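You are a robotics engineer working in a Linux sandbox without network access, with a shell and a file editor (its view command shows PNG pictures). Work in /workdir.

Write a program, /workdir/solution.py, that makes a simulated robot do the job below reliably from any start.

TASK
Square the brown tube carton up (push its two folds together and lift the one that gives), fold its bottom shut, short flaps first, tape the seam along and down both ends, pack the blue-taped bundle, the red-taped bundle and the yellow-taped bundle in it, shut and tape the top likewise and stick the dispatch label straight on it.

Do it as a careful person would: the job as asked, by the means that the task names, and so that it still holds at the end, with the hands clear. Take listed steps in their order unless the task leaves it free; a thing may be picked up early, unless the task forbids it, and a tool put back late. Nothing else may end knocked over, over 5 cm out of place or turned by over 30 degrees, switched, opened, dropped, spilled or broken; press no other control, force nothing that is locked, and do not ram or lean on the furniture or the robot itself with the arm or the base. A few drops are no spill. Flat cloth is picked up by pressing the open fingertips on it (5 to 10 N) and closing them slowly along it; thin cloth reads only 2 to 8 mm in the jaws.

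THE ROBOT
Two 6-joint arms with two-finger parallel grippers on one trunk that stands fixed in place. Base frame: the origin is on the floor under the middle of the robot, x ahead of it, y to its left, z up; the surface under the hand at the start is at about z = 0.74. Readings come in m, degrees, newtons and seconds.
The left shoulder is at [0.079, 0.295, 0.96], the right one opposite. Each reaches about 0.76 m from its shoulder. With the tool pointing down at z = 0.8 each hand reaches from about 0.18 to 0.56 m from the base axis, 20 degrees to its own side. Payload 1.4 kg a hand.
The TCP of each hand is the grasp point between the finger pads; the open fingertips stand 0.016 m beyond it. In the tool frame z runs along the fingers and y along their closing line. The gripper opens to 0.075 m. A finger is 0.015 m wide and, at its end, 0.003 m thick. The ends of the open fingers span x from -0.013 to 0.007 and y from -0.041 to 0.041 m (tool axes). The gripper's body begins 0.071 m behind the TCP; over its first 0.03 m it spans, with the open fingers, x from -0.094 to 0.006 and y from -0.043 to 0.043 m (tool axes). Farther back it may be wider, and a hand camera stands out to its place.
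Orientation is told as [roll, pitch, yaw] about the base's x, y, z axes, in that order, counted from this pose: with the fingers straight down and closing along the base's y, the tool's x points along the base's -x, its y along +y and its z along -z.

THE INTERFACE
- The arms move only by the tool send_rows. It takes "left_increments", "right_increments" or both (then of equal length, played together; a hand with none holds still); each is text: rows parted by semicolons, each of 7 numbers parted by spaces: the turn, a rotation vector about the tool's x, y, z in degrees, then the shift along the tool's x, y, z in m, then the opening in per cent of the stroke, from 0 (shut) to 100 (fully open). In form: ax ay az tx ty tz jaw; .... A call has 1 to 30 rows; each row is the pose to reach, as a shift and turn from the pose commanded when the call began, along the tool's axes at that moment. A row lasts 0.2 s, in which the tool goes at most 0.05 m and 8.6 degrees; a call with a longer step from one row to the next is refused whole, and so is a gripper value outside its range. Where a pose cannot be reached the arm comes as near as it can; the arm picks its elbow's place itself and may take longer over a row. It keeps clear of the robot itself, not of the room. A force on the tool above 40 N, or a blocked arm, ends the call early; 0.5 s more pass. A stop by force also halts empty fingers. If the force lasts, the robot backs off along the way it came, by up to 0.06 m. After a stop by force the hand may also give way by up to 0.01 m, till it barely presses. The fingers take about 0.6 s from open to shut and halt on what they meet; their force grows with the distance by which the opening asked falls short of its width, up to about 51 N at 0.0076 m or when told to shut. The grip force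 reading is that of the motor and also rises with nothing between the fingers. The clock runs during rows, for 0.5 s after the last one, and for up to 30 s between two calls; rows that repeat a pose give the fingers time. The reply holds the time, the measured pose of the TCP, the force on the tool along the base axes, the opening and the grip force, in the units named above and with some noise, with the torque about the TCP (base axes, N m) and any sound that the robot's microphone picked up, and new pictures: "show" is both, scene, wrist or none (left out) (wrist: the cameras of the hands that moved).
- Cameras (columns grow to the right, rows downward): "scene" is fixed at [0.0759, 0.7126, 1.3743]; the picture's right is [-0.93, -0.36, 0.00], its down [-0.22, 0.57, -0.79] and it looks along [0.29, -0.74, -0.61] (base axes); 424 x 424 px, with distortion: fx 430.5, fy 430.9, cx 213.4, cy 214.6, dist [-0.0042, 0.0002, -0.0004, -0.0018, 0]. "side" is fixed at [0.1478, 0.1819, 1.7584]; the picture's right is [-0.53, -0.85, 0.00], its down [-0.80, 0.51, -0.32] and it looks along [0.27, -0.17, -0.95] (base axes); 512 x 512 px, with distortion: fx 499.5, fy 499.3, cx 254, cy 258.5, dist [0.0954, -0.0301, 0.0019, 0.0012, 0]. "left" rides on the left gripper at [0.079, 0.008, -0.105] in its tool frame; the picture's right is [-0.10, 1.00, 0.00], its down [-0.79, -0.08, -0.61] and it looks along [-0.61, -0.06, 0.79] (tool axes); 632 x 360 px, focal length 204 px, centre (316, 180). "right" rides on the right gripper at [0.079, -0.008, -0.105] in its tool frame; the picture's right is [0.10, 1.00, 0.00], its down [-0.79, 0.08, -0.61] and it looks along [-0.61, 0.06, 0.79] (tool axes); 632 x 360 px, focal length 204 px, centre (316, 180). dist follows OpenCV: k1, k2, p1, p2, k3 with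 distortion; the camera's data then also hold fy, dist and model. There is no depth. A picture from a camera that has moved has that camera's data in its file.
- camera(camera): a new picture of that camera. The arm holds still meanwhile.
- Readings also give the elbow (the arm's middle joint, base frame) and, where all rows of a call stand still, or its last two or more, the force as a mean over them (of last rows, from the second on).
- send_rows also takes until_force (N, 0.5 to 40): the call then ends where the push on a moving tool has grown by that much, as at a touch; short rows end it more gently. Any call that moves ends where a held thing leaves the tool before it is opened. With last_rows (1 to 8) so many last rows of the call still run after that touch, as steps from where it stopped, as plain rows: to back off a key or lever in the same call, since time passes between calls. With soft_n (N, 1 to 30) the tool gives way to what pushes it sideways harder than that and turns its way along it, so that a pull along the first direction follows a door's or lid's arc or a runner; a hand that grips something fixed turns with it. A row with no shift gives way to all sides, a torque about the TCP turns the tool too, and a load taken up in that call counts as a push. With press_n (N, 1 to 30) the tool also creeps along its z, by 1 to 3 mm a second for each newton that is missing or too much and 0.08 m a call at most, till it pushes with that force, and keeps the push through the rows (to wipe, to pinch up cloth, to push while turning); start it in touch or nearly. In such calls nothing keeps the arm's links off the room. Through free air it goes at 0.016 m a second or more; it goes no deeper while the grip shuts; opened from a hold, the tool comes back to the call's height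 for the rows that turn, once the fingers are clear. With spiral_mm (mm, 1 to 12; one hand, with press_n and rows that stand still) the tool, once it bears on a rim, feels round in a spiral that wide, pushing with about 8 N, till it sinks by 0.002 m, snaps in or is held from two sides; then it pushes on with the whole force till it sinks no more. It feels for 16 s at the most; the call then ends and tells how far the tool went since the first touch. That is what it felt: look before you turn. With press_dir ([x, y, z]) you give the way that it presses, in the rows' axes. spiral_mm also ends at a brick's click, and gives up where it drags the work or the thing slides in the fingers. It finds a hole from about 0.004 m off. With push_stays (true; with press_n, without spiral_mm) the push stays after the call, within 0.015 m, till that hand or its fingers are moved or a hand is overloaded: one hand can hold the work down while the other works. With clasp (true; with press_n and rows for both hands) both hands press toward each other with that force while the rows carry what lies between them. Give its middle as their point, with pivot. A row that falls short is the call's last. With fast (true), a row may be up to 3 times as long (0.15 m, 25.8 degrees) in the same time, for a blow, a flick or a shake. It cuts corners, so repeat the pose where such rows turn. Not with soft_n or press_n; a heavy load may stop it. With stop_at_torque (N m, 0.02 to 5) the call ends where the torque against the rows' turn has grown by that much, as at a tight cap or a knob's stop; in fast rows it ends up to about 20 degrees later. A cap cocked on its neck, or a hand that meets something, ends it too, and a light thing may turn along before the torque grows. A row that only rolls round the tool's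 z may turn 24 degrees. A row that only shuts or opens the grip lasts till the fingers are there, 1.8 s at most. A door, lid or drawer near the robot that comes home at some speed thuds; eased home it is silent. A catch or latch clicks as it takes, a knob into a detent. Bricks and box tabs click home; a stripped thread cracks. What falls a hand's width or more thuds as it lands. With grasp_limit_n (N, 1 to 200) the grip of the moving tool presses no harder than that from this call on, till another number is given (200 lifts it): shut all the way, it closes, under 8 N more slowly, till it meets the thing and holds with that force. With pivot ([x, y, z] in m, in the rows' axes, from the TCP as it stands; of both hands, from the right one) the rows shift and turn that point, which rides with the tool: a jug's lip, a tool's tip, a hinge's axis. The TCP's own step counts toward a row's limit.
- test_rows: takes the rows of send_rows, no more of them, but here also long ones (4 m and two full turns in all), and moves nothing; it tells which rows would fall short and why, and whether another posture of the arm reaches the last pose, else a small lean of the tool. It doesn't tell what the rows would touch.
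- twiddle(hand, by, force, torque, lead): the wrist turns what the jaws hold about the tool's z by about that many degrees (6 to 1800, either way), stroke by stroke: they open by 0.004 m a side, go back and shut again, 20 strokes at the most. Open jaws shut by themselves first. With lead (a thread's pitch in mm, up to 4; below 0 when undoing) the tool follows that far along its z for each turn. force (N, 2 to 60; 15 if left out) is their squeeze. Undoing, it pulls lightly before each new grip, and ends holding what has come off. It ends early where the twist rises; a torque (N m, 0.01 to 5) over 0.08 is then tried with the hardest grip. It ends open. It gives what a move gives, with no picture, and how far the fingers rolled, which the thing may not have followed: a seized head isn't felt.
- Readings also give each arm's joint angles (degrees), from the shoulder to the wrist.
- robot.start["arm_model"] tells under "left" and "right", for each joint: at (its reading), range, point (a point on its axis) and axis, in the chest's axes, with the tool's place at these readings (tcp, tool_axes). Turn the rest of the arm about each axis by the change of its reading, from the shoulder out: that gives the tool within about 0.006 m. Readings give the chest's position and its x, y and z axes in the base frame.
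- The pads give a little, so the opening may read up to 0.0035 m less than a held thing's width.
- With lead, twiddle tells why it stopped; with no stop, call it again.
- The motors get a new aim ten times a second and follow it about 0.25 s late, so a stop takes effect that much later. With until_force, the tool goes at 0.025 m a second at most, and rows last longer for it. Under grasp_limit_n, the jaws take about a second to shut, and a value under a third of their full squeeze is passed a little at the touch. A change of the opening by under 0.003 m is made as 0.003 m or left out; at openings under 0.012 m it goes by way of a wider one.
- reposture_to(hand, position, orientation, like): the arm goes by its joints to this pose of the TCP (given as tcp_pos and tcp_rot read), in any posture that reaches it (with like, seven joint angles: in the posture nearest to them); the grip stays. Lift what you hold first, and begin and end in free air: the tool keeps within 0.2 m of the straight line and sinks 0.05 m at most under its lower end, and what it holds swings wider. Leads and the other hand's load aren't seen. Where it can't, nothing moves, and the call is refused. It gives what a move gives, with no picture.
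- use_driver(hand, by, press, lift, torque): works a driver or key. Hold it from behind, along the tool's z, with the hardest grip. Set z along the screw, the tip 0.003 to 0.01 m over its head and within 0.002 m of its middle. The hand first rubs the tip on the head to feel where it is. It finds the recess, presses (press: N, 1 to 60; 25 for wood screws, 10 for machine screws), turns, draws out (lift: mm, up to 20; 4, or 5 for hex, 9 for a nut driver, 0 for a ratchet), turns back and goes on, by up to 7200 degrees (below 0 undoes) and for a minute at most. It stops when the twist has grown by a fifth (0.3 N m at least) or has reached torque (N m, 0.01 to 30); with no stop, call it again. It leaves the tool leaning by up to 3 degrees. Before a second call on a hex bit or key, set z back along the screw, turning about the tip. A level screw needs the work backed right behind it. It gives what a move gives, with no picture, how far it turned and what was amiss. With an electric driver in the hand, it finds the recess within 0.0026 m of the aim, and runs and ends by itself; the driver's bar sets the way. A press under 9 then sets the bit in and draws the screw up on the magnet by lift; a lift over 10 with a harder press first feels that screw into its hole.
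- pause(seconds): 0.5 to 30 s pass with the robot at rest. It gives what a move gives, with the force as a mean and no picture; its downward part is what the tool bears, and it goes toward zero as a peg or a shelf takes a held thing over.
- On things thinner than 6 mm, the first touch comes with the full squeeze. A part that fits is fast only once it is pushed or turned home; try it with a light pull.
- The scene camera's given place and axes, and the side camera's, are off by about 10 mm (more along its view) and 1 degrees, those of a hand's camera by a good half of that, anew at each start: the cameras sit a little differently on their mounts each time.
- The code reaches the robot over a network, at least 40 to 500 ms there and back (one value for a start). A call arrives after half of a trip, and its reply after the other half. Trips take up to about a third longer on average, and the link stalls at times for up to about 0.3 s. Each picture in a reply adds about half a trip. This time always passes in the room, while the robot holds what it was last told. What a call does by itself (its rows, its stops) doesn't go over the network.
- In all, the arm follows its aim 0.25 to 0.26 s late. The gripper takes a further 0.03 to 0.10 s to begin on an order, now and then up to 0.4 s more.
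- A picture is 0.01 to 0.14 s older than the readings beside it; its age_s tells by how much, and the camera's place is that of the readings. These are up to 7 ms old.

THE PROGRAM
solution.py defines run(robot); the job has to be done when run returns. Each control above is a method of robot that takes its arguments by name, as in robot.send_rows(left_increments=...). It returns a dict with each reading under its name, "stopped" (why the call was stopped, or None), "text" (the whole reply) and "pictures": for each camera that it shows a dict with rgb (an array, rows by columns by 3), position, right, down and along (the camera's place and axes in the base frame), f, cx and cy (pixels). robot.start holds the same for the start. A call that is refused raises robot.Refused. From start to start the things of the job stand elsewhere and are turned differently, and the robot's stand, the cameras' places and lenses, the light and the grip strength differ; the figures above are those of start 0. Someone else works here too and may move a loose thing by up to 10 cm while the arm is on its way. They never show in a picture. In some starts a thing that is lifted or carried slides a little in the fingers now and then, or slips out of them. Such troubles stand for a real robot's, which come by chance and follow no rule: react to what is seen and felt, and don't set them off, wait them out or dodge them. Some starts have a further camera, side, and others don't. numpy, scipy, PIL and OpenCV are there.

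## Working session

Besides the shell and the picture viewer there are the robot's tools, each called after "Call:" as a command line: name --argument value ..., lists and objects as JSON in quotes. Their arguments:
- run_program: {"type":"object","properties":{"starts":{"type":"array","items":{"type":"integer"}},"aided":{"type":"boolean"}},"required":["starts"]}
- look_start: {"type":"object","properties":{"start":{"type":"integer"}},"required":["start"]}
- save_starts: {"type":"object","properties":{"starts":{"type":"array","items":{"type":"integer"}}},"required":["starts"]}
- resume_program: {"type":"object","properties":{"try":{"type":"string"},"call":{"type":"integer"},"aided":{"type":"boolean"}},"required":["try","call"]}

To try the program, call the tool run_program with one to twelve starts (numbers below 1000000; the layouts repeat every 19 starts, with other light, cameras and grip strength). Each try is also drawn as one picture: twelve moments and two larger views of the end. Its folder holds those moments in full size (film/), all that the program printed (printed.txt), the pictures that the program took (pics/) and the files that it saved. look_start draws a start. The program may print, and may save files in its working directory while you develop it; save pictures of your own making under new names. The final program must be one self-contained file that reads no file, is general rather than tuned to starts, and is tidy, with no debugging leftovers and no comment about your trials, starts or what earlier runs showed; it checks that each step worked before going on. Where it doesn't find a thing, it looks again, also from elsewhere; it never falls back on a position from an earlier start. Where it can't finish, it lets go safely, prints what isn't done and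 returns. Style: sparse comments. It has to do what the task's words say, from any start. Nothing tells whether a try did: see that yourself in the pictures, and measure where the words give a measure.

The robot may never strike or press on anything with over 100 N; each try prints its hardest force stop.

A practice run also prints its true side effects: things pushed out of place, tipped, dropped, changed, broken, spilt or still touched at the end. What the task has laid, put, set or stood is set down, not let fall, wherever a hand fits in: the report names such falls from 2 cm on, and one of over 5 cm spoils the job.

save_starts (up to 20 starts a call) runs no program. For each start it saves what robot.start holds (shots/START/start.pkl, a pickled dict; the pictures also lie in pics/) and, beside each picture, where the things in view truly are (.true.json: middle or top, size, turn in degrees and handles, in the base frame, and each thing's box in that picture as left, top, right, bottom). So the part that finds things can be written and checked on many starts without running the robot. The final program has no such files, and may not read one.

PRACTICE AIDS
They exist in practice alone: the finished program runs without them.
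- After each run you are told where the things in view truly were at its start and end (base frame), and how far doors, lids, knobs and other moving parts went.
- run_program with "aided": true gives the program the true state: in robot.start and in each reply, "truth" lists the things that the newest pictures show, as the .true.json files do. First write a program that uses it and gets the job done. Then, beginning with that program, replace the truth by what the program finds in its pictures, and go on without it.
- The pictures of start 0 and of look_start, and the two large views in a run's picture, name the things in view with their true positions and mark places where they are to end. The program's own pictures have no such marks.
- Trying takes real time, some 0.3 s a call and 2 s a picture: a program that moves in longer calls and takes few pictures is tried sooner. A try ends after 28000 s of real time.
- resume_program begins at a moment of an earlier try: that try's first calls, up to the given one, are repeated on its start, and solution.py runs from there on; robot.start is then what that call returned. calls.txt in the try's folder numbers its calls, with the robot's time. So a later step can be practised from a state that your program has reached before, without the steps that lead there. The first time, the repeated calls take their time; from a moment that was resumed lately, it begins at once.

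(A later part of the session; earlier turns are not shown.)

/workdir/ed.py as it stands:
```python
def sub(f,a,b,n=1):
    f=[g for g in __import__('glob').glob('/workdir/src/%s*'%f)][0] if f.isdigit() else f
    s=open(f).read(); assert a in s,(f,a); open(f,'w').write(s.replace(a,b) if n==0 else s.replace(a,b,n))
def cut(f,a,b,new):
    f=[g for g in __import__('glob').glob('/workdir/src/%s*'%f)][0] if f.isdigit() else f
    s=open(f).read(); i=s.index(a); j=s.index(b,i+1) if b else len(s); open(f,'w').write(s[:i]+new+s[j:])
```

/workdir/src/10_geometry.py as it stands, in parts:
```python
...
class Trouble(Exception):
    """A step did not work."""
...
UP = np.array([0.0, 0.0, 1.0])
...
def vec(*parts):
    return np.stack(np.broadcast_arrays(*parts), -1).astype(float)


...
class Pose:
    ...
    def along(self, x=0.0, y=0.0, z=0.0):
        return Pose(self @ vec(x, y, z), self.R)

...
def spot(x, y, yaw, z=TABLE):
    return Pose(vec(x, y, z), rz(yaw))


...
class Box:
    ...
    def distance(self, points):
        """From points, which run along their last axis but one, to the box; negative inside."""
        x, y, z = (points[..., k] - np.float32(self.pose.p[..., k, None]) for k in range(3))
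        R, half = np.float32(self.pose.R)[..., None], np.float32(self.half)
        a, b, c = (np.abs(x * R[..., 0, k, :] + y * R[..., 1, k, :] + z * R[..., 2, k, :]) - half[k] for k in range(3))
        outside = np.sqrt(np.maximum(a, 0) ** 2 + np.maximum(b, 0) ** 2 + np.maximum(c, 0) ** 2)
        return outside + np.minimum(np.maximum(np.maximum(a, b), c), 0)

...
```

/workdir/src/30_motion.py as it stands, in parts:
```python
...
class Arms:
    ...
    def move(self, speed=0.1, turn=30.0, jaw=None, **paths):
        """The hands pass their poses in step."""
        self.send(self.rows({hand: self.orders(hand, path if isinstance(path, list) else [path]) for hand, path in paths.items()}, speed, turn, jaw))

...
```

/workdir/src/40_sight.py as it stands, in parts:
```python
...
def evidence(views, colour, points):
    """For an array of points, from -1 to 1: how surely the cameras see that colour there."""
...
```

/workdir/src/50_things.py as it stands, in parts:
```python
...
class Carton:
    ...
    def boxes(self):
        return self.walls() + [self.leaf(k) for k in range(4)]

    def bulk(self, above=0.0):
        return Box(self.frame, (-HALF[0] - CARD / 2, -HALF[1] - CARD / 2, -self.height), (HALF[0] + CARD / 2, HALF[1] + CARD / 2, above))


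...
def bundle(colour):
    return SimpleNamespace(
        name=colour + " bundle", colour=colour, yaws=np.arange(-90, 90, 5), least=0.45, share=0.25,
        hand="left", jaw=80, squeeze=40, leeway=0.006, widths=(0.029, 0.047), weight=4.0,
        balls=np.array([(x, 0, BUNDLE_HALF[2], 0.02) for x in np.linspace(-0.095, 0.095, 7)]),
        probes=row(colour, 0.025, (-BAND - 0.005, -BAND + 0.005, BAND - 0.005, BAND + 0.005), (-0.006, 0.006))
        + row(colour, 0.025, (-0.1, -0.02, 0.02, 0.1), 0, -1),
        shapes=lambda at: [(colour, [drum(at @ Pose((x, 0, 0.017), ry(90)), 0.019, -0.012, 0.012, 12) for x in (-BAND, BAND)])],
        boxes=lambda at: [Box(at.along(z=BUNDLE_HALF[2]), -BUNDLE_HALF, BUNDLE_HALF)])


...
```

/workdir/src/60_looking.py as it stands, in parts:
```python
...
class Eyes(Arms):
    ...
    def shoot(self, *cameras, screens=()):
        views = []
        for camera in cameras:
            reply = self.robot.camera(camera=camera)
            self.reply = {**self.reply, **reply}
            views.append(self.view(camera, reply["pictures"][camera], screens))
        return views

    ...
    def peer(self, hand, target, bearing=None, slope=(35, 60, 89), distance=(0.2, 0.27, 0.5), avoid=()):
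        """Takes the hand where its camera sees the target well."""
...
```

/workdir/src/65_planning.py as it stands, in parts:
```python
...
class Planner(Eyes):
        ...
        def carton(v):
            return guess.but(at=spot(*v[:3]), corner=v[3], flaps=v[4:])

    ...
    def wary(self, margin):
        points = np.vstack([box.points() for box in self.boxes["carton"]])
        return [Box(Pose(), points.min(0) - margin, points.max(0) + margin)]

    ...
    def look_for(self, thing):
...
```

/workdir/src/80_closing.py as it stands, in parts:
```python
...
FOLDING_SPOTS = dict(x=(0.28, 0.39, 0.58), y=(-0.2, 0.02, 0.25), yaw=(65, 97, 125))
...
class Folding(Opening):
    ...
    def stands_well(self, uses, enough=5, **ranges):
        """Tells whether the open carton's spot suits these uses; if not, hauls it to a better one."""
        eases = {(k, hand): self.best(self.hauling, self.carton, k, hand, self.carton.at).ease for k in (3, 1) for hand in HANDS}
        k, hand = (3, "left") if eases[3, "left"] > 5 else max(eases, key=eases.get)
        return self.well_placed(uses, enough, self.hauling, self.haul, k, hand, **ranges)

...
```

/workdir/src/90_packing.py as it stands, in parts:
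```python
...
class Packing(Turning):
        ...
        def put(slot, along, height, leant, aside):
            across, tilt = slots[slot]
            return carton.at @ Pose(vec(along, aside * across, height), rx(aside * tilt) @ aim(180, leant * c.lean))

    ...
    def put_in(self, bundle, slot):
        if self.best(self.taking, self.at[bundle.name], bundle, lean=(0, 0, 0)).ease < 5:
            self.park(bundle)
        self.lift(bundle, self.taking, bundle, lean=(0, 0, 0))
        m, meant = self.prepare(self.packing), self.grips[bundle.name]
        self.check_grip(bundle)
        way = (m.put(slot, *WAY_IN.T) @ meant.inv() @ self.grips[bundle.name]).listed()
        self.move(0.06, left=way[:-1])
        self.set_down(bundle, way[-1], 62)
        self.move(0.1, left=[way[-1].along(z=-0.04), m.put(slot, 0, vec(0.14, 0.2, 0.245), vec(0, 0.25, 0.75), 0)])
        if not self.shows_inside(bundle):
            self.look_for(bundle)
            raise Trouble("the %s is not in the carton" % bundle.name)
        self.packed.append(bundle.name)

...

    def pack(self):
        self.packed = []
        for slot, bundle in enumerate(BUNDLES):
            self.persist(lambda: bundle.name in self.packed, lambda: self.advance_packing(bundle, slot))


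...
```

```bash
cd /workdir && cat > e1.py <<'EOF'
from ed import *
cut('90', "        self.move(0.1, left=[way[-1].along(z=-0.04)", "    def pack(self):", '''        self.at[bundle.name] = spot(*way[-1].p[:2], self.carton.at.yaw)
        self.move(0.1, left=[way[-1].along(z=-0.04), m.put(slot, 0, vec(0.14, 0.2, 0.245), vec(0, 0.25, 0.75), 0)])

    def lies_inside(self, bundle):
        return self.carton.bulk().distance(self.at[bundle.name].p[None] + 0.03 * UP) < -0.01

    def shows_inside(self, bundle):
        points = self.carton.at @ vec(*np.meshgrid(np.arange(-0.1, 0.1, 0.005), np.arange(-0.075, 0.076, 0.005)), 0.035)
        return (evidence(self.shoot("left"), bundle.in_shade, points) > 0.3).sum() > 6

    def confirm_packed(self, bundle):
        if not self.shows_inside(bundle):
            self.peer("left", self.carton.at.p, slope=(70, 85, 89), distance=(0.26, 0.32, 0.45), avoid=self.wary(0.03))
            if not self.shows_inside(bundle):
                self.look_for(bundle)
        if not self.lies_inside(bundle):
            raise Trouble("the %s is not in the carton" % bundle.name)
        self.boxes.pop(bundle.name, None)
        self.packed.append(bundle.name)

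    def advance_packing(self, bundle, slot):
        if self.lies_inside(bundle):
            self.confirm_packed(bundle)
        elif self.stands_well(lambda carton: [(self.packing, carton)], 3, **FOLDING_SPOTS):
            self.put_in(bundle, slot)

''')
sub('50', 'colour=colour, yaws', 'colour=colour, in_shade="navy" if colour == "blue" else colour, yaws')
EOF
./py e1.py && sed -n 60,105p src/90_packing.py; ./rg 141_start41 283 430 190 "plan|^ *[0-9]+ [LR]\[" | head -60
```

```text
            return carton.at @ Pose(vec(along, aside * across, height), rx(aside * tilt) @ aim(180, leant * c.lean))

        above = self.stance("left", put(0, *WAY_IN[[0, 2, 3]].T[..., None]))
        inside = [self.stance("left", put(slot, *WAY_IN[6:].T[..., None])) for slot in range(3)]
        ease = least(*map(self.ease, [above, *inside]), *[15 + arm.gap(carton.leaf(k), FINGERS) for arm in inside for k in range(4)])
        return SimpleNamespace(ease=ease, put=put, ready={"left": (put(0, *WAY_IN[0]), 0)})

    def put_in(self, bundle, slot):
        if self.best(self.taking, self.at[bundle.name], bundle, lean=(0, 0, 0)).ease < 5:
            self.park(bundle)
        self.lift(bundle, self.taking, bundle, lean=(0, 0, 0))
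        m, meant = self.prepare(self.packing), self.grips[bundle.name]
        self.check_grip(bundle)
        way = (m.put(slot, *WAY_IN.T) @ meant.inv() @ self.grips[bundle.name]).listed()
        self.move(0.06, left=way[:-1])
        self.set_down(bundle, way[-1], 62)
        self.at[bundle.name] = spot(*way[-1].p[:2], self.carton.at.yaw)
        self.move(0.1, left=[way[-1].along(z=-0.04), m.put(slot, 0, vec(0.14, 0.2, 0.245), vec(0, 0.25, 0.75), 0)])

    def lies_inside(self, bundle):
        return self.carton.bulk().distance(self.at[bundle.name].p[None] + 0.03 * UP) < -0.01

    def shows_inside(self, bundle):
        points = self.carton.at @ vec(*np.meshgrid(np.arange(-0.1, 0.1, 0.005), np.arange(-0.075, 0.076, 0.005)), 0.035)
        return (evidence(self.shoot("left"), bundle.in_shade, points) > 0.3).sum() > 6

    def confirm_packed(self, bundle):
        if not self.shows_inside(bundle):
            self.peer("left", self.carton.at.p, slope=(70, 85, 89), distance=(0.26, 0.32, 0.45), avoid=self.wary(0.03))
            if not self.shows_inside(bundle):
                self.look_for(bundle)
        if not self.lies_inside(bundle):
            raise Trouble("the %s is not in the carton" % bundle.name)
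        self.boxes.pop(bundle.name, None)
        self.packed.append(bundle.name)

    def advance_packing(self, bundle, slot):
        if self.lies_inside(bundle):
            self.confirm_packed(bundle)
        elif self.stands_well(lambda carton: [(self.packing, carton)], 3, **FOLDING_SPOTS):
            self.put_in(bundle, slot)

    def pack(self):
        self.packed = []
        for slot, bundle in enumerate(BUNDLES):
            self.persist(lambda: bundle.name in self.packed, lambda: self.advance_packing(bundle, slot))
 283 inspect True C(0.537 0.057 156.5) c91 f[82 49 85 48] share [0.9] n 689 true(0.510 -0.017 0.871 -24.0)
 283 taped False 
 283 plan hauling 23 [lean=77.3 along=0.1] 0.2s
 283 plan hauling -10 [lean=10 along=0.03] 0.2s
 283 plan hauling 21 [lean=78.9 along=0.1] 0.2s
 283 plan hauling -417 [lean=10 along=0.03] 0.2s
 283 plan taping 14 [lean=8.43 astride_at=0.0601 astride_swing=1.16 astride_lean=46.7 aside_at=0.00939 aside_off=0.0221 aside_swing=36.9 aside_lean=50.9] 1.6s
 283 plan flattening 32 [along=0.0155 left_swing=32.2 right_swing=17.2 left_lean=51.2 right_lean=48.3] 0.2s
 283 TAPE t=521
 283 plan taping -68 [lean=-18 astride_at=0.06 astride_swing=0 astride_lean=40 aside_at=0.01 aside_off=0.02 aside_swing=30 aside_lean=35] 0.8s
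 283 plan taping -31 [lean=-9 astride_at=0.0603 astride_swing=0.372 astride_lean=39.7 aside_at=0.00961 aside_off=0.02 aside_swing=32.1 aside_lean=36.7] 0.8s
 283 plan taping -1 [lean=0 astride_at=0.0609 astride_swing=-1.75 astride_lean=42.3 aside_at=0.0139 aside_off=0.0205 aside_swing=40 aside_lean=43.4] 0.8s
 283 plan taping 16 [lean=10 astride_at=0.0614 astride_swing=-2.24 astride_lean=45.7 aside_at=0.00304 aside_off=0.0207 aside_swing=39.4 aside_lean=52.5] 0.8s
 283 plan wielding -125 [lean=-18] 0.0s
 283 spot (0.600 -0.143 68.1) -8 5.6s
 283 spot (0.641 -0.181 -40.5) -5 4.9s
 283 plan turning -24 [along=-0.0941 lean=50] 0.1s
 283 spot (0.675 -0.126 32.3) 5 9.6s
 283 TURN_GUN (0.675 -0.126 32.3) t=521
 283 plan turning 11 [along=-0.125 lean=50] 0.2s
 285 R[487 -0 986.1] f[-0.8 -1.3 0.9] r3 w52.0 
 289 check tape gun True (0.768 -0.073 51.1) true(0.772 -0.074 0.769 50.0)
 <290 stopped in row 3 (right hand): the force on the tool passed its limit at 40 N (the readings are from after the stop); the commande
 290 R[705 -173 759.4] f[0. 0. 0.] r4 w52.0 
 290 TROUBLE in move: a move was cut short (stopped in row 3 (right hand): the for
 290 FREE_HANDS t=558
 293 R[677 -213 824.3] f[0.3 0.2 0.4] r7 w52.0 
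 299 locate None C(0.537 0.058 156.3) c90 f[81 50 81 48] share [0.87, 0.37, 0.4, 0.43, 0.71, 0.87, 0.8] n 625 true(0.510 -0.017 0.871 -24.0)
 299 taped False 
 299 plan hauling 21 [lean=77.6 along=0.1] 0.2s
 299 plan hauling -9 [lean=10 along=0.03] 0.2s
 299 plan hauling 21 [lean=78.2 along=0.1] 0.2s
 299 plan hauling -420 [lean=10 along=0.03] 0.2s
 299 plan taping 13 [lean=6.99 astride_at=0.0621 astride_swing=-2.17 astride_lean=44.7 aside_at=0.0115 aside_off=0.0217 aside_swing=38.4 aside_lean=49.2] 1.5s
 299 plan flattening 32 [along=0.0167 left_swing=32.3 right_swing=14.4 left_lean=51.5 right_lean=47.7] 0.2s
 299 TAPE t=570
 299 plan taping -67 [lean=-18 astride_at=0.06 astride_swing=0 astride_lean=40 aside_at=0.01 aside_off=0.02 aside_swing=30 aside_lean=35] 0.8s
 299 plan taping -30 [lean=-9 astride_at=0.0606 astride_swing=0.316 astride_lean=40.4 aside_at=0.0101 aside_off=0.02 aside_swing=32.9 aside_lean=37.3] 0.7s
 299 plan taping -0 [lean=0 astride_at=0.062 astride_swing=-1.11 astride_lean=42.6 aside_at=0.0132 aside_off=0.02 aside_swing=38.7 aside_lean=44.6] 0.7s
 299 plan taping 16 [lean=10 astride_at=0.0591 astride_swing=-2.02 astride_lean=44.8 aside_at=0.00583 aside_off=0.0225 aside_swing=38.6 aside_lean=53.3] 0.7s
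 299 plan wielding -132 [lean=-18] 0.0s
 299 spot (0.632 -0.171 59.6) -13 4.6s
 299 spot (0.642 -0.180 -39.5) -5 4.9s
 299 plan turning -23 [along=-0.103 lean=50] 0.1s
 299 spot (0.676 -0.120 35.4) 5 10.1s
 299 TURN_GUN (0.676 -0.120 35.4) t=570
 299 plan turning 10 [along=-0.134 lean=50] 0.1s
 304 check tape gun True (0.768 -0.073 51.3) true(0.772 -0.074 0.769 50.0)
 305 R[705 -176 763.7] f[-0.6 -0.4 0.4] r2 w52.0 
 306 R[705 -178 750.5] f[-0.1 -0.2 0.2] r6 w52.0 
 307 R[706 -177 754.0] f[-0.6 -0.4 0.6] r4 w52.0 
 308 R[705 -178 752.9] f[-1.3 -0.7 1.2] r6 w21.8 
 309 R[589 -203 754.4] f[0.1 -0.2 -0.] r3 w21.8 gun(678 -118 769 35)
 310 R[588 -202 753.7] f[-0.8 -0.8 1.1] r2 w21.8 
 311 R[586 -204 755.8] f[-2.2 -1.3 2.6] r4 w21.8 
 312 R[586 -203 753.6] f[0.6 0.3 -0.8] r1 w21.8 
 313 R[586 -203 753.6] f[0.8 0.4 -1.] r1 w52.8 
 314 R[587 -204 812.7] f[-1.1 -0.7 1.4] r1 w52.8 
 317 check tape gun True (0.673 -0.118 36.0) true(0.677 -0.119 0.769 35.0)
 317 TURN_GUN (0.642 -0.180 -39.5) t=620
```

```bash
cd /workdir && ./rg 141_start41 335 412 230 "plan (haul|turn|wiel)" | head -90
```

```text
 337 check tape gun True (0.640 -0.179 -39.4) true(0.644 -0.175 0.769 -40.0)
 338 R[577 -153 755.4] f[-0.4 -0. 0.8] r9 w52.8 
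 339 R[578 -156 745.2] f[0.3 -0. -0.4] r7 w52.8 
 340 R[579 -153 748.9] f[0.3 0. -0.3] r11 w52.8 
 341 R[580 -153 747.4] f[-0.3 -0.1 1.1] r1 w21.8 gun(642 -178 769 -42)
 342 R[582 -154 778.9] f[0.5 -0.2 -2.6] r14 w21.8 gun(643 -178 798 -42)
 343 grip tape gun [-0.4 0.1 -0.8 -0.2 0.3 0.1] share 0.47 n 106 est [0.64 -0.184 0.802] true(0.643 -0.178 0.798 -42.0) tilt 0
 343 LAY_TAPE t=653
 343 plan taping -0 [lean=0.297 astride_at=0.0601 astride_swing=-1.08 astride_lean=44.2 aside_at=0.0128 aside_off=0.0216 aside_swing=40.9 aside_lean=43] 0.7s
 346 L[276 400 985.1] f[-0.1 -0. 0.3] r1 w75.0 gun(708 -14 1081 -19)
 351 inspect True C(0.537 0.057 156.3) c90 f[81 50 81 48] share [0.93] n 534 true(0.510 -0.017 0.871 -24.0)
 352 grip tape gun [-0. 0.5 1.1 0.1 0.1 0.3] share 0.56 n 123 est [0.707 -0.015 1.084] true(0.708 -0.014 1.081 -19.0) tilt 91
 353 sight_gun 0.0014855455948523714 
 354 L[483 83 985.9] f[1.4 -0.8 -1.6] r2 w75.0 
 355 L[473 87 952.2] f[0.5 -0.3 -4.9] r5 w75.0 bb61 fb62
 356 L[472 87 941.9] f[1.1 -0.6 -8.6] r7 w55.8 bb74 fb75 lb89 rb89
 357 L[470 86 929.1] f[0.3 -0.3 -9.7] r8 w43.5 car(510 -16 871 -24) bb87 fb88
 358 L[470 87 925.9] f[3.1 -1.6 -13.3] r14 w33.8 bb90 fb90
 359 L[470 86 925.1] f[4.8 -2.2 -15.4] r16 w26.1 car(511 -13 871 -24) bt6 ft-0
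 360 L[468 87 923.0] f[3.1 -1.5 -19.] r19 w26.1 
 361 true [-151 0 -54] h74 n[0 0] | est [-152 -2 -52] h75 | f[0.3 -0.8 -0.3] l[80 8 1] [-3.4 0.1 -19.] r[-4.1 -2.8 -3.1] 
 362 true [-137 2 -55] h75 n[0 0] | est [-137 -1 -54] h75 | f[1.2 -0.9 -0.6] l[80 8 1] [-3.4 0.1 -19.] r[4.6 5.4 -4.7] 
 363 true [-136 2 -55] h75 n[0 0] | est [-132 -1 -56] h76 | f[5.1 -1.4 -1.4] l[80 7 1] [-3.4 0. -18.9] r[-2.2 3.1 -4.7] 
 <364 heard: rip
 364 true [-136 4 -38] h75 n[0 1] | est [-131 0 -37] h76 | f[5.5 -0.3 0.3] l[80 7 1] [-3.4 0. -18.9] r[-5.1 1.1 -5.9] 
 <365 heard: rip
 365 true [-136 3 -18] h75 n[0 0] | est [-131 -1 -18] h76 | f[5.3 -0.7 -0.4] l[80 7 1] [-3.4 0. -18.9] r[3.5 8.2 -7.6] 
 366 true [-135 -1 -13] h74 n[0 -1] | est [-140 -2 -11] h74 | f[1.7 0.6 0.] l[80 8 1] [-3.4 -0. -18.9] r[-6.4 -4.1 -2.2] 
 367 L[469 87 924.3] f[0.8 -0.5 -13.7] r15 w26.1 
 368 true [-133 -1 13] h74 n[0 -1] | est [-139 -2 14] h74 | f[0.5 0.6 -0.6] l[80 7 2] [-0.8 0.1 -13.5] r[4.2 3.8 -5.6] 
 369 true [-123 -1 22] h74 n[-1 0] | est [-128 -2 24] h74 | f[0.4 0.2 -0.] l[80 7 2] [-0.8 0.1 -13.5] r[-7.5 -7. -1.] 
 370 true [-108 0 20] h74 n[0 0] | est [-115 -2 23] h73 | f[0.1 -0.5 -0.5] l[80 7 2] [-0.8 0.1 -13.5] r[-10.4 -9.1 -0.3] 
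 <371 heard: rip
 371 true [-101 -4 13] h74 n[0 0] | est [-108 -4 15] h73 | f[-0.1 -0.5 -1.4] l[80 7 2] [-0.8 0.1 -13.5] r[2.1 2.5 -5.9] 
 372 true [-100 -4 13] h73 n[0 0] | est [-104 -5 10] h73 | f[0.2 -0.5 -8.1] l[80 7 2] [-0.8 0.1 -13.5] r[0.8 1. 2.] 
 <373 heard: rip
 373 true [-60 0 12] h72 n[0 0] | est [-64 -3 11] h73 | f[0.4 0.2 -7.5] l[80 7 2] [-0.7 0.1 -13.4] r[-2.9 -2.4 4.] 
 <374 heard: rip
 374 true [-23 1 12] h70 n[0 1] | est [-27 -1 11] h70 | f[0.3 -0.4 -7.7] l[80 7 2] [-0.7 0.1 -13.4] r[-2.6 -1.8 3.3] 
 375 L[477 83 970.9] f[-1.6 1. 2.] r5 w25.8 
 376 L[554 144 960.6] f[-0.2 0. 0.3] r7 w0.0 
 379 inspect True C(0.537 0.060 156.1) c90 f[90 90 90 90] share [0.97, 0.88] n 405 true(0.511 -0.014 0.871 -24.0)
 <380 heard: rip, rip, rip
 380 true [20 -1 13] h60 n[0 1] | est [20 0 11] h61 | f[-0. -0.6 -8.] l[24 -80 39] [0.4 -0. 0.4] r[-1.4 -2. 3.7] 
 <381 heard: rip
 381 true [58 -1 14] h47 n[1 0] | est [59 -1 12] h49 | f[-0.4 -0.9 -8.2] l[24 -80 39] [0.3 -0. 0.3] r[-1.2 -1.4 2.8] 
 <382 heard: rip, rip
 382 true [91 -2 14] h37 n[1 0] | est [91 -2 12] h38 | f[-0.2 -0.4 -7.9] l[24 -80 39] [0.3 0. 0.3] r[-0.8 -1.9 4.3] 
 383 L[534 84 926.7] f[1.3 -1.5 -6.9] r8 w0.0 
 384 L[532 85 927.9] f[0.8 -1.1 -5.] r6 w0.0 
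 <385 heard: rip
 385 true [103 -2 16] h34 n[1 0] | est [105 -1 14] h35 | f[-0.4 -0.9 -7.9] l[20 -18 8] [-1.1 0.7 -5.] r[-0.8 -0.8 4.3] 
 386 true [110 -4 15] h34 n[0 -1] | est [107 -3 20] h35 | f[0.8 0.7 -0.8] l[20 -18 8] [-1.1 0.7 -5.] r[-0.4 -1. -3.6] 
 <387 the left upper arm leant on something, up to 6 N
 387 true [118 9 17] h32 n[3 -1] | est [116 10 21] h32 | f[1.1 -0.3 0.5] l[20 -18 8] [-1. 0.7 -4.9] r[-3. 6.4 -3.4] 
 <388 the left upper arm leant on something, up to 7 N
 388 true [118 5 17] h32 n[6 -4] | est [117 7 21] h32 | f[-0.9 -2.7 -1.8] l[21 -18 8] [-1.2 0.7 -5.1] r[-6.1 7.1 -2.6] 
 <389 the left upper arm leant on something, up to 8 N
 389 true [114 -4 17] h30 n[6 -6] | est [115 -3 20] h31 | f[-1.7 -3.7 -3.4] l[21 -18 8] [-1.2 0.7 -5.2] r[-7.5 4.9 1.7] 
 <390 the left upper arm leant on something, up to 6 N
 390 true [110 -9 17] h28 n[5 -5] | est [109 -7 20] h29 | f[-2.2 -3.3 -3.4] l[21 -18 8] [-1.2 0.7 -5.2] r[-2.3 5.6 -2.] 
 391 true [94 11 16] h24 n[7 -2] | est [87 15 21] h24 | f[-0.3 0.6 -1.3] l[21 -18 8] [-1.2 0.7 -5.1] r[0.4 -1.1 -1.1] 
 392 true [93 4 15] h24 n[7 -4] | est [86 9 20] h24 | f[-0.9 -0.2 -2.5] l[21 -18 8] [-1.2 0.7 -5.2] r[-0.8 1.1 0.4] 
 <393 heard: rip
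 393 true [84 -6 16] h21 n[7 -8] | est [80 -4 17] h22 | f[-2.1 -1.6 -5.4] l[21 -18 8] [-1.2 0.7 -5.2] r[0.2 2. 1.1] 
 394 true [79 -16 17] h33 n[7 -8] | est [73 -12 18] h34 | f[-1.4 -1.9 -5.4] l[21 -18 8] [-1.3 0.7 -5.2] r[1.5 6.7 0.8] 
 395 true [81 -21 17] h41 n[5 -9] | est [76 -19 18] h42 | f[-1.3 -0.9 -4.7] l[16 -22 8] [-0.5 1.3 -4.7] r[3. 2.6 -0.4] 
 396 true [92 -31 16] h48 n[3 -10] | est [85 -27 18] h48 | f[-1.6 0.5 -4.3] l[16 -22 8] [-0.4 1.3 -4.7] r[3. -1.4 -2.3] 
 397 true [99 -33 17] h53 n[1 -10] | est [92 -30 18] h54 | f[-1.8 1.5 -3.9] l[16 -22 8] [-0.4 1.3 -4.7] r[4.8 1.1 -2.3] 
 <398 the left forearm leant on something, up to 5 N
 398 true [105 -41 17] h46 n[3 -11] | est [106 -40 18] h47 | f[-1.2 -3.5 -6.9] l[16 -22 8] [-0.6 1.3 -4.9] r[-3. 5.1 -2.8] 
 <399 the left forearm leant on something, up to 10 N
 399 true [106 -30 15] h47 n[5 -8] | est [110 -21 17] h48 | f[6.9 3.7 -2.] l[17 -24 8] [-0.4 1. -4.4] r[-6.9 -4.6 -3.2] car(509 -18 871 -24) bt2
 <400 the left forearm leant on something, up to 9 N
 400 L[534 84 968.9] f[-0.5 0.4 0.7] r9 w0.0 gun(361 158 1045 -9) bt4
 <402 heard: snap
 404 R[590 -157 769.6] f[0.6 0.7 -6.3] r12 w21.8 gun(652 -183 785 -43) ft2
 405 R[587 -157 753.0] f[-0.3 1.1 -3.6] r6 w21.9 gun(649 -182 773 -42)
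 406 R[580 -155 745.4] f[-0.4 0.4 -0.3] r1 w52.8 gun(647 -182 769 -42)
 407 R[582 -156 814.3] f[0.7 0.1 -2.5] r6 w52.8 
 410 check tape gun True (0.643 -0.187 -42.0) true(0.647 -0.182 0.769 -42.0)
```

```bash
cd /workdir && cat src/30_motion.py; sed -n 1,180p src/20_arm.py
```

```text
# ---------------------------------------------------------------- motion

class Arms:
    """Moves the arms in true coordinates: the joints' offsets are taken off orders and put on readings."""

    def __init__(self, robot):
        self.robot, self.reply = robot, robot.start
        self.offset = {hand: np.zeros(6) for hand in HANDS}
        self.told = {hand: self.reading(hand) for hand in HANDS}
        self.jaw = {hand: min(100.0, 100 * self.width(hand) / STROKE) for hand in HANDS}
        self.held = {hand: NOTHING for hand in HANDS}
        self.load = {hand: (0.0, TIP) for hand in HANDS}
        self.adrift, self.sounds, self.beyond = set(HANDS), [], MOST_BEYOND
        self.boxes = {"trunk": TRUNK}

    def reading(self, hand):
        R = Rotation.from_euler("xyz", self.reply[hand + "_tcp_rot"], degrees=True).as_matrix()
        return Pose(self.reply[hand + "_tcp_pos"], R @ DOWN)

    def width(self, hand):
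        return self.reply[hand + "_width"]

    def true_joints(self, hand, pose):
        q = solve(hand, pose)[0] + self.offset[hand]
        return q + sag(hand, q)

    def hold(self, hand, grip=Pose(), balls=NOTHING, weight=0.0):
        """Notes what the hand carries: the tool's pose and some balls, both in the thing's axes."""
        self.held[hand] = np.column_stack([grip.inv() @ balls[:, :3], balls[:, 3]])
        self.load[hand] = (weight, grip.inv() @ vec(0, 0, 0.025))

    def give(self, hand, q):
        weight, middle = self.load[hand]
        return act(levers(hand, q, middle), weight * UP) / STIFFNESS

    def orders(self, hand, path):
        """What to command for a path; each joint is aimed a little beyond its goal, to make up for its friction."""
        before, lag = self.true_joints(hand, self.reading(hand)), 0.0
        for q in [solve(hand, pose)[0] for part in path for pose in part.listed()]:
            before, lag = q, np.clip(lag + 6 * (q - before), -1, 1)
            yield tool_at(hand, np.clip(q + lag * FRICTION_LAG + self.give(hand, q) - sag(hand, q) - self.offset[hand], LOW + 0.5, HIGH - 0.5))

    def tool(self, hand):
        return tool_at(hand, self.true_joints(hand, self.reading(hand)))

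    def aimed_joints(self, hand):
        q = self.true_joints(hand, self.told[hand])
        return q - self.give(hand, q)

    def aimed(self, hand):
        return tool_at(hand, self.aimed_joints(hand))

    def felt(self, hand, point=TIP):
        """The force with which that point of the tool pushes, from how far the joints give."""
        q = self.true_joints(hand, self.reading(hand))
        give = (self.aimed_joints(hand) - q) / LAG_SPREAD
        return np.linalg.lstsq(levers(hand, q, point) / (STIFFNESS * LAG_SPREAD)[:, None], give, rcond=None)[0]

    def stance(self, hand, pose=None, jaw=0.0, held=NOTHING):
        if pose is None:
            return Stance(hand, self.true_joints(hand, self.reading(hand)), self.jaw[hand], self.held[hand])
        q, reach = solve(hand, pose)
        return Stance(hand, q, jaw, held, reach)

    def obstacles(self, *without):
        return [box for name, group in self.boxes.items() if name not in without for box in group]

    def ease(self, *stances, beside=None, touch=(), avoid=(), without=()):
        """The least gap in mm, where a degree to a joint's limit counts as three; the fingers may touch some boxes."""
        boxes = self.obstacles("carton", *without)
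        scores = [stances[0].apart(other) for other in (*stances[1:], beside) if other]
        for s in stances:
            q = s.q - self.offset[s.hand]
            scores += [5 + 3 * np.minimum(q - LOW, HIGH - q).min(-1), 4 + 1500 * s.reach]
            scores += [s.gap(box) for box in (*boxes, *avoid)] + [s.gap(box, FINGERS) for box in (TABLE_TOP, *touch)]
        return least(*scores)

    def send(self, rows, again=2, **options):
        count = len(next(iter(rows.values())))
        for first in range(0, count, 30):
            parts, texts = {hand: todo[first:first + 30] for hand, todo in rows.items()}, {}
            for hand, part in parts.items():
                steps = self.told[hand].inv() @ stacked([pose for pose, _ in part])
                texts[hand + "_increments"] = ";".join("%.3f %.3f %.3f %.5f %.5f %.5f %.1f" % (*turn, *shift, jaw)
                                                       for turn, shift, (_, jaw) in zip(rotvec(steps.R), steps.p, part))
            self.reply = self.robot.send_rows(**texts, **options)
            self.sounds += re.findall(r"\w+", "".join(re.findall("heard:(.*)", self.reply["text"])))
            for hand, part in parts.items():
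                self.told[hand], self.jaw[hand] = part[-1]
            if self.reply["stopped"] or "out of reach" in self.reply["text"]:
                self.told.update({hand: self.reading(hand) for hand in rows})
                self.adrift.update(HANDS)
                stop = re.search(r"row (\d+) \((\w+) hand\): the (force|held thing)", self.reply["stopped"] or "")
                if again and stop and (stop[2] not in rows if stop[3] == "force" else self.jaw[stop[2]] > 20):
                    return self.carry_on({hand: todo[first + int(stop[1]) - 1:] for hand, todo in rows.items()}, again - 1, **options)
                raise Trouble("a move was cut short (%s)" % (self.reply["stopped"] or "out of reach"))

    def carry_on(self, rows, again, **options):
        """A jolt on a hand that holds something down, or card that slips from open fingers, relaxes both arms; they take their orders up again."""
        orders = {hand: [rows[hand][0][0] if hand in rows else self.told[hand]] for hand in HANDS}
        self.told = {hand: self.reading(hand) for hand in HANDS}
        self.send(self.rows(orders, 0.06, 20), again)
        self.send(rows, again, **options)

    def rows(self, orders, speed, turn, jaw=None):
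        paths, rows = {hand: [self.told[hand], *path] for hand, path in orders.items()}, {hand: [] for hand in orders}
        for k in range(1, max(map(len, paths.values()))):
            legs = {hand: (path[min(k, len(path)) - 1], path[min(k, len(path) - 1)]) for hand, path in paths.items()}
            far, turned = np.max([a.gap(b) for a, b in legs.values()], 0)
            count = max(1, math.ceil(5 * max(far / speed, turned / turn)))
            for hand, (a, b) in legs.items():
                opening = (jaw or {}).get(hand, self.jaw[hand])
                rows[hand] += [(pose, opening) for pose in a.blend(b, np.arange(1, count + 1) / count).listed()]
        return rows

    def move(self, speed=0.1, turn=30.0, jaw=None, **paths):
        """The hands pass their poses in step."""
        self.send(self.rows({hand: self.orders(hand, path if isinstance(path, list) else [path]) for hand, path in paths.items()}, speed, turn, jaw))

    def grip(self, hand, jaw, force=200):
        if jaw != self.jaw[hand]:
            self.send({hand: [(self.told[hand], jaw)]}, grasp_limit_n=force)

    def exact(self, tolerance=0.0012, speed=0.05, **poses):
        """Brings the tools closely to their poses in free air."""
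        for _ in range(3):
            if poses:
                self.move(speed, **poses)
            poses = {hand: pose for hand, pose in poses.items() if (np.abs(self.tool(hand).p - pose.p) > tolerance).any()}

    def feel_table(self, **poses):
        """Presses fingertips lightly on the table. Gives for each hand how much higher than reckoned it meets it."""
        self.move(0.05, **{hand: [pose.moved(z=0.008), pushing(hand, pose, -3 * UP)] for hand, pose in poses.items()})
        errors = {hand: (self.tool(hand) @ TIP - pose @ TIP)[2] for hand, pose in poses.items()}
        return {hand: error if -0.007 < error < 0.014 else 0.0 for hand, error in errors.items()}

    def bear_down(self, hand, most, beside=None, slant=0.0):
        """Presses where the fingers stand, as hard as the soft arm can without counting as blocked or as about to meet the robot.

        The robot judges both by the commanded poses; beside is the other hand's path meanwhile."""
        def commanded(hand, path):
            return stacked(list(self.orders(hand, [path])))

        pushes = pushing(hand, self.tool(hand), np.arange(3, most + 0.1, 0.5)[:, None] * (slant - UP))
        orders = commanded(hand, pushes)
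        arm = self.stance(hand, Pose(orders.p[:, None], orders.R[:, None]), self.jaw[hand])
        gaps = [arm.gap(box) for box in TRUNK] + ([arm.apart(self.stance(OTHER[hand], commanded(OTHER[hand], beside), 30))] if beside else [])
        allowed = (np.transpose(self.reading(hand).gap(orders)) < self.beyond).all(1) & (np.hstack(gaps).min(1) > 2)
        try:
            self.move(0.08, **{hand: pushes.listed()[max(0, np.cumprod(allowed).sum() - 1)]})
        except Trouble:
            self.beyond = 0.92 * self.beyond
            raise

    def settle(self, *hands):
        """After a stop the commanded pose is known only roughly; an absolute order settles it."""
        for hand in hands:
            self.told[hand] = self.reading(hand)
            try:
                self.reply = self.robot.reposture_to(hand=hand, position=list(self.reply[hand + "_tcp_pos"]),
                                                     orientation=list(self.reply[hand + "_tcp_rot"]),
                                                     like=list(self.reply[hand + "_joint angles"]))
                self.adrift.discard(hand)
            except self.robot.Refused:
                pass

    def go(self, hand, goal, speed=0.24, without=()):
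        """Travels to a pose round whatever is in the way."""
        if hand in self.adrift:
            self.settle(hand)
        other = self.stance(OTHER[hand])
        boxes = [TABLE_TOP, *self.obstacles(*without)]

        def clearance(q):
            s, read = Stance(hand, q, self.jaw[hand], self.held[hand]), q - self.offset[hand]
            return np.min([6 * np.minimum(read - LOW, HIGH - read).min(-1), s.apart(other)] + [s.gap(box) for box in boxes], 0)

        for gap in (25, 12, 4):
            way = route(clearance, self.stance(hand).q, solve(hand, goal)[0], gap)
            if way:
                break
        else:
            raise Trouble("no way for the %s hand" % hand)
        poses, speed = [], min(speed, 0.15) if self.load[hand][0] else speed
        for a, b in zip(way, way[1:]):
            fine = np.linspace(a, b, 21)
            far, turned = 20 * np.max(tool_at(hand, fine[:-1]).gap(tool_at(hand, fine[1:])), 1)
            count = max(1, math.ceil(max(far / 0.19, turned / 33) / speed))
            poses += [tool_at(hand, np.linspace(a, b, count + 1)[1:]), tool_at(hand, b)]
        self.move(0.245, 42, **{hand: poses[:-1]})


# ---------------------------------------------------------------- the arms' build

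HANDS = ("left", "right")
OTHER = {"left": "right", "right": "left"}
ROOT = {"left": vec(0.06, 0.3, 0.96), "right": vec(0.06, -0.3, 0.96)}
UPPER, FORE, FORE_BEND = 0.264, math.hypot(0.245, 0.06), math.atan2(0.06, 0.245)
WRIST_LINK, WRIST_TO_TCP = 0.074, vec(0.044, 0, 0.1663)
LOW, HIGH = vec(-148, -88, 2, -88, -88, -118), vec(148, 118, 175, 88, 88, 118)
DOWN = np.diag([-1.0, 1.0, -1.0])
STROKE = 0.075

# Points of the tool: the fingertips, the fingers' straight edge, the camera's front.
TIP, EDGE, LENS = vec(-0.002, 0, 0.016), vec(0.007, 0, -0.012), vec(0.085, 0, -0.103)

STIFFNESS = np.radians([80, 80, 80, 11, 10, 10])
FRICTION_LAG = vec(0.2, 0.42, 0.1, 0.15, 0.17, 0.18)
LAG_SPREAD = vec(0.25, 0.45, 0.3, 0.3, 0.3, 0.3)
MOST_BEYOND = vec(0.115, 21.0)
LINK_GIVE = vec(0, 0.03, 0.02, 0.42, 0.45, 0.4)


def aim(yaw, lean=0.0, roll=0.0):
    """Fingers down with the camera behind them, leant toward the heading yaw, then rolled about themselves."""
    return rz(yaw) @ ry(-lean) @ DOWN @ rz(roll)


def with_point(point, place, R):
    """The tool's pose that has one of its points at a place."""
    return Pose(place - act(R, point), R)


def forward(hand, q):
    """The tool's pose, and a point and the axis of each joint."""
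    R1 = rz(q[..., 0])
    R3 = R1 @ ry(q[..., 1] + q[..., 2] - 90)
    R4 = R3 @ ry(q[..., 3])
    R = R4 @ rz(q[..., 4]) @ rx(q[..., 5]) @ ry(90)
    shoulder = ROOT[hand] + 0.02 * R1[..., 0]
    elbow = shoulder + UPPER * (R1 @ ry(q[..., 1]))[..., 2]
    knuckle = elbow + R3 @ vec(0.245, 0, 0.06)
    wrist = knuckle + WRIST_LINK * R4[..., 0]
    points = np.stack([shoulder - 0.02 * R1[..., 0], shoulder, elbow, knuckle, wrist, wrist], -2)
    axes = np.stack([R1[..., 2], R1[..., 1], R1[..., 1], R1[..., 1], R4[..., 2], R[..., 2]], -2)
    return Pose(wrist + R @ WRIST_TO_TCP, R), points, axes


def tool_at(hand, q):
    return forward(hand, q)[0]


def solve(hand, pose):
    """The joint angles for a pose, and the reach that is left."""
    wx, wy, wz = np.moveaxis(pose.p - pose.R @ WRIST_TO_TCP - ROOT[hand], -1, 0)
    q1 = np.arctan2(wy, wx)
    c, s = np.cos(q1), np.sin(q1)
    across = [c * pose.R[..., 1, k] - s * pose.R[..., 0, k] for k in range(3)]
    pitch = np.arctan2(-pose.R[..., 2, 2], c * pose.R[..., 0, 2] + s * pose.R[..., 1, 2])
    r = np.hypot(wx, wy) - 0.02 - WRIST_LINK * np.cos(pitch)
    z = wz + WRIST_LINK * np.sin(pitch)
    d = np.hypot(r, z)
    bend = np.arccos(np.clip((d * d - UPPER ** 2 - FORE ** 2) / (2 * UPPER * FORE), -1, 0.995))
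    q2 = np.arctan2(r, z) - np.arctan2(FORE * np.sin(bend), UPPER + FORE * np.cos(bend))
    q3 = bend + FORE_BEND
    q = vec(q1, q2, q3, pitch - q2 - q3 + math.pi / 2, np.arcsin(np.clip(across[2], -1, 1)), np.arctan2(across[0], across[1]))
    return wrap(np.degrees(q)), UPPER + FORE - 0.004 - d


def levers(hand, q, point):
    """The joint torques for a unit force along each base axis at a point of the tool."""
    tool, points, axes = forward(hand, q)
    return np.cross(axes, (tool @ point)[..., None, :] - points)


def strained(hand, q, force, point=TIP):
    return q + act(levers(hand, q, point), force) / STIFFNESS


def pushing(hand, pose, force, point=TIP):
    """The command under which the soft arm stands at this pose while it pushes with this force."""
    return tool_at(hand, strained(hand, solve(hand, pose)[0], force, point))


def sag(hand, q):
    """How far the links bend under their own weight, which the readings do not show."""
    tool, points, axes = forward(hand, q)
    middles = (points[..., 1:5, :] + points[..., 2:, :]) / 2
    centres = np.concatenate([middles, (tool @ vec(-0.03, 0, -0.1))[..., None, :]], -2)
    weights = np.triu(np.tile(vec(13.7, 9.8, 4.5, 3.9, 8.8), (6, 1)), -1)
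    arms = np.cross(axes[..., None, :], centres[..., None, :, :] - points[..., None, :])[..., 2]
    return -(arms * weights).sum(-1) * LINK_GIVE


# ---------------------------------------------------------------- room to move

FINGER = np.array([(-0.003, 0, 0.009, 0.007), (-0.008, 0.001, -0.008, 0.011), (-0.022, 0.004, -0.026, 0.014),
                   (-0.044, 0.008, -0.045, 0.015), (-0.010, 0.008, -0.050, 0.015), (-0.080, 0.013, -0.058, 0.012)])
HAND = np.array([(x, y, -0.086, 0.016) for x in (-0.079, -0.044, -0.009) for y in (-0.034, 0.034)]
                + [(-0.044, 0, -0.125, 0.034), (0.04, 0, -0.122, 0.01), (0.087, 0, -0.113, 0.019)])
WRIST = np.array([(0.074, 0, 0, 0.036), (0.08, 0, 0.03, 0.03), (0.071, 0, 0.065, 0.037)])
FOREARM = np.array([(0.248, 0, 0.057, 0.05), (0.2, 0, 0.062, 0.043), (0.15, 0, 0.066, 0.037), (0.1, 0, 0.06, 0.038), (0.032, 0, 0.054, 0.066)])
UPPER_ARM = np.array([(0, 0, 0.26, 0.047), (0, 0, 0.18, 0.058), (0, 0, 0.1, 0.055), (0, 0, 0.03, 0.06)])
FINGERS, GRIPPER = 2 * len(FINGER), 2 * len(FINGER) + len(HAND)
NOTHING = np.zeros((0, 4))
ARM_GAP = 0.008
SWEEP = vec(7, 7, 6, 4.5, 3.5, 2)
TABLE_TOP = Box(Pose(), (-1, -2, TABLE - 1), (2, 2, TABLE))
TRUNK = [Box(Pose(), (-0.06, -0.41, 0.775), (0.18, 0.41, 0.835)), Box(Pose(), (-0.082, -0.035, 0.8), (-0.012, 0.035, 1.8))] + [
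    Box(Pose(root), (-0.057, -0.057, -0.13), (0.057, 0.057, 0.048)) for root in ROOT.values()]


class Stance:
    """An arm at some joint angles, as balls that fill its fingers, its hand, what it holds and its links."""

    def __init__(self, hand, q, jaw=0.0, held=NOTHING, reach=1.0):
        self.hand, self.q, self.reach = hand, q, reach
        tool, points, _ = forward(hand, q)
        finger, base = FINGER + vec(0, jaw * STROKE / 200, 0, 0), rz(q[..., 0])
        links = [(tool.p, tool.R, np.vstack([finger, finger * vec(1, -1, 1, 1), HAND, held])),
                 (points[..., 3, :], base @ ry(q[..., 1:4].sum(-1) - 90), WRIST),
                 (points[..., 2, :], base @ ry(q[..., 1:3].sum(-1) - 90), FOREARM), (points[..., 1, :], base @ ry(q[..., 1]), UPPER_ARM)]
        centres = np.concatenate([p[..., None, :] + balls[:, :3] @ flip(R) for p, R, balls in links], -2)
        self.centres = np.moveaxis(np.ascontiguousarray(np.moveaxis(centres, -1, 0), np.float32), 0, -1)
        self.radii = np.float32(np.concatenate([balls[:, 3] for _, _, balls in links]))

    def gap(self, box, first=0):
        return 1000 * (box.distance(self.centres[..., first:-3, :]) - self.radii[first:-3]).min(-1)

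    def apart(self, other):
        a, b = np.ascontiguousarray(self.centres), other.centres
        gaps = -2 * a @ np.ascontiguousarray(flip(b))
        gaps += (a * a).sum(-1)[..., None] + 1e-6
        gaps += (b * b).sum(-1)[..., None, :]
        np.sqrt(gaps, out=gaps)
        gaps -= self.radii[:, None] + other.radii
        return 1000 * (gaps.reshape(*gaps.shape[:-2], -1).min(-1) - ARM_GAP)


def route(clearance, a, b, gap):
    """Joint angles that lead from a to b clear of everything, or None. A tree of short legs grows from each end."""
    rng, ends = np.random.default_rng(gap), [(q, clearance(q) - 2) for q in (a, b)]

    def far(u, v):
        return norm((u - v) * SWEEP)

    def free(q):
        return clearance(q) > np.minimum(gap, np.minimum(*[there + 0.1 * far(q, end) for end, there in ends]))

    def open_between(u, v):
        return free(np.linspace(u, v, 2 + int(far(u, v) / 6))).all()

    def back(nodes, parents, k):
        return [nodes[k], *back(nodes, parents, parents[k])] if k else [nodes[0]]

    def tightened(way):
        ahead, way = [point for u, v in zip(way, way[1:]) for point in ((u + v) / 2, v)], way[:1]
        while ahead:
            skip = next((n for n in range(len(ahead) - 1, 0, -1) if open_between(way[-1], ahead[n])), 0)
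            way, ahead = [*way, ahead[skip]], ahead[skip + 1:]
        return way

    if open_between(a, b):
        return [a, b]
    trees = [(a[None], [0]), (b[None], [0])]
    for step in range(160):
        (nodes, parents), (others, _) = trees[step % 2], trees[1 - step % 2]
        wanted = np.arange(len(others))[-16:]
        strays = np.vstack([nodes, others])[rng.integers(len(nodes) + len(others), size=32)] + rng.normal(size=(32, 6)) * rng.choice((30, 90), (32, 1)) / SWEEP
        aims = np.vstack([others[wanted], strays])
        nearest = far(aims[:, None], nodes).argmin(1)
        length = far(aims, nodes[nearest])
        legs = nodes[nearest] + (aims - nodes[nearest]) * (np.minimum(1, 90 / (length + 1e-9)) * column(*np.arange(1, 16) / 15))[..., None]
        reached = np.cumprod(free(legs), 0).sum(0)
        for k in np.flatnonzero(((reached == 15) & (length < 90))[:len(wanted)]):
            way = back(nodes, parents, nearest[k])[::-1] + back(*trees[1 - step % 2], wanted[k])
            return tightened(tightened(tightened(way)[::-1])[::-1])[::-1 if step % 2 else 1]
        grown = np.flatnonzero(reached > 2)
        trees[step % 2] = np.vstack([nodes, legs[reached[grown] - 1, grown]]), [*parents, *nearest[grown]]
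    return None
```

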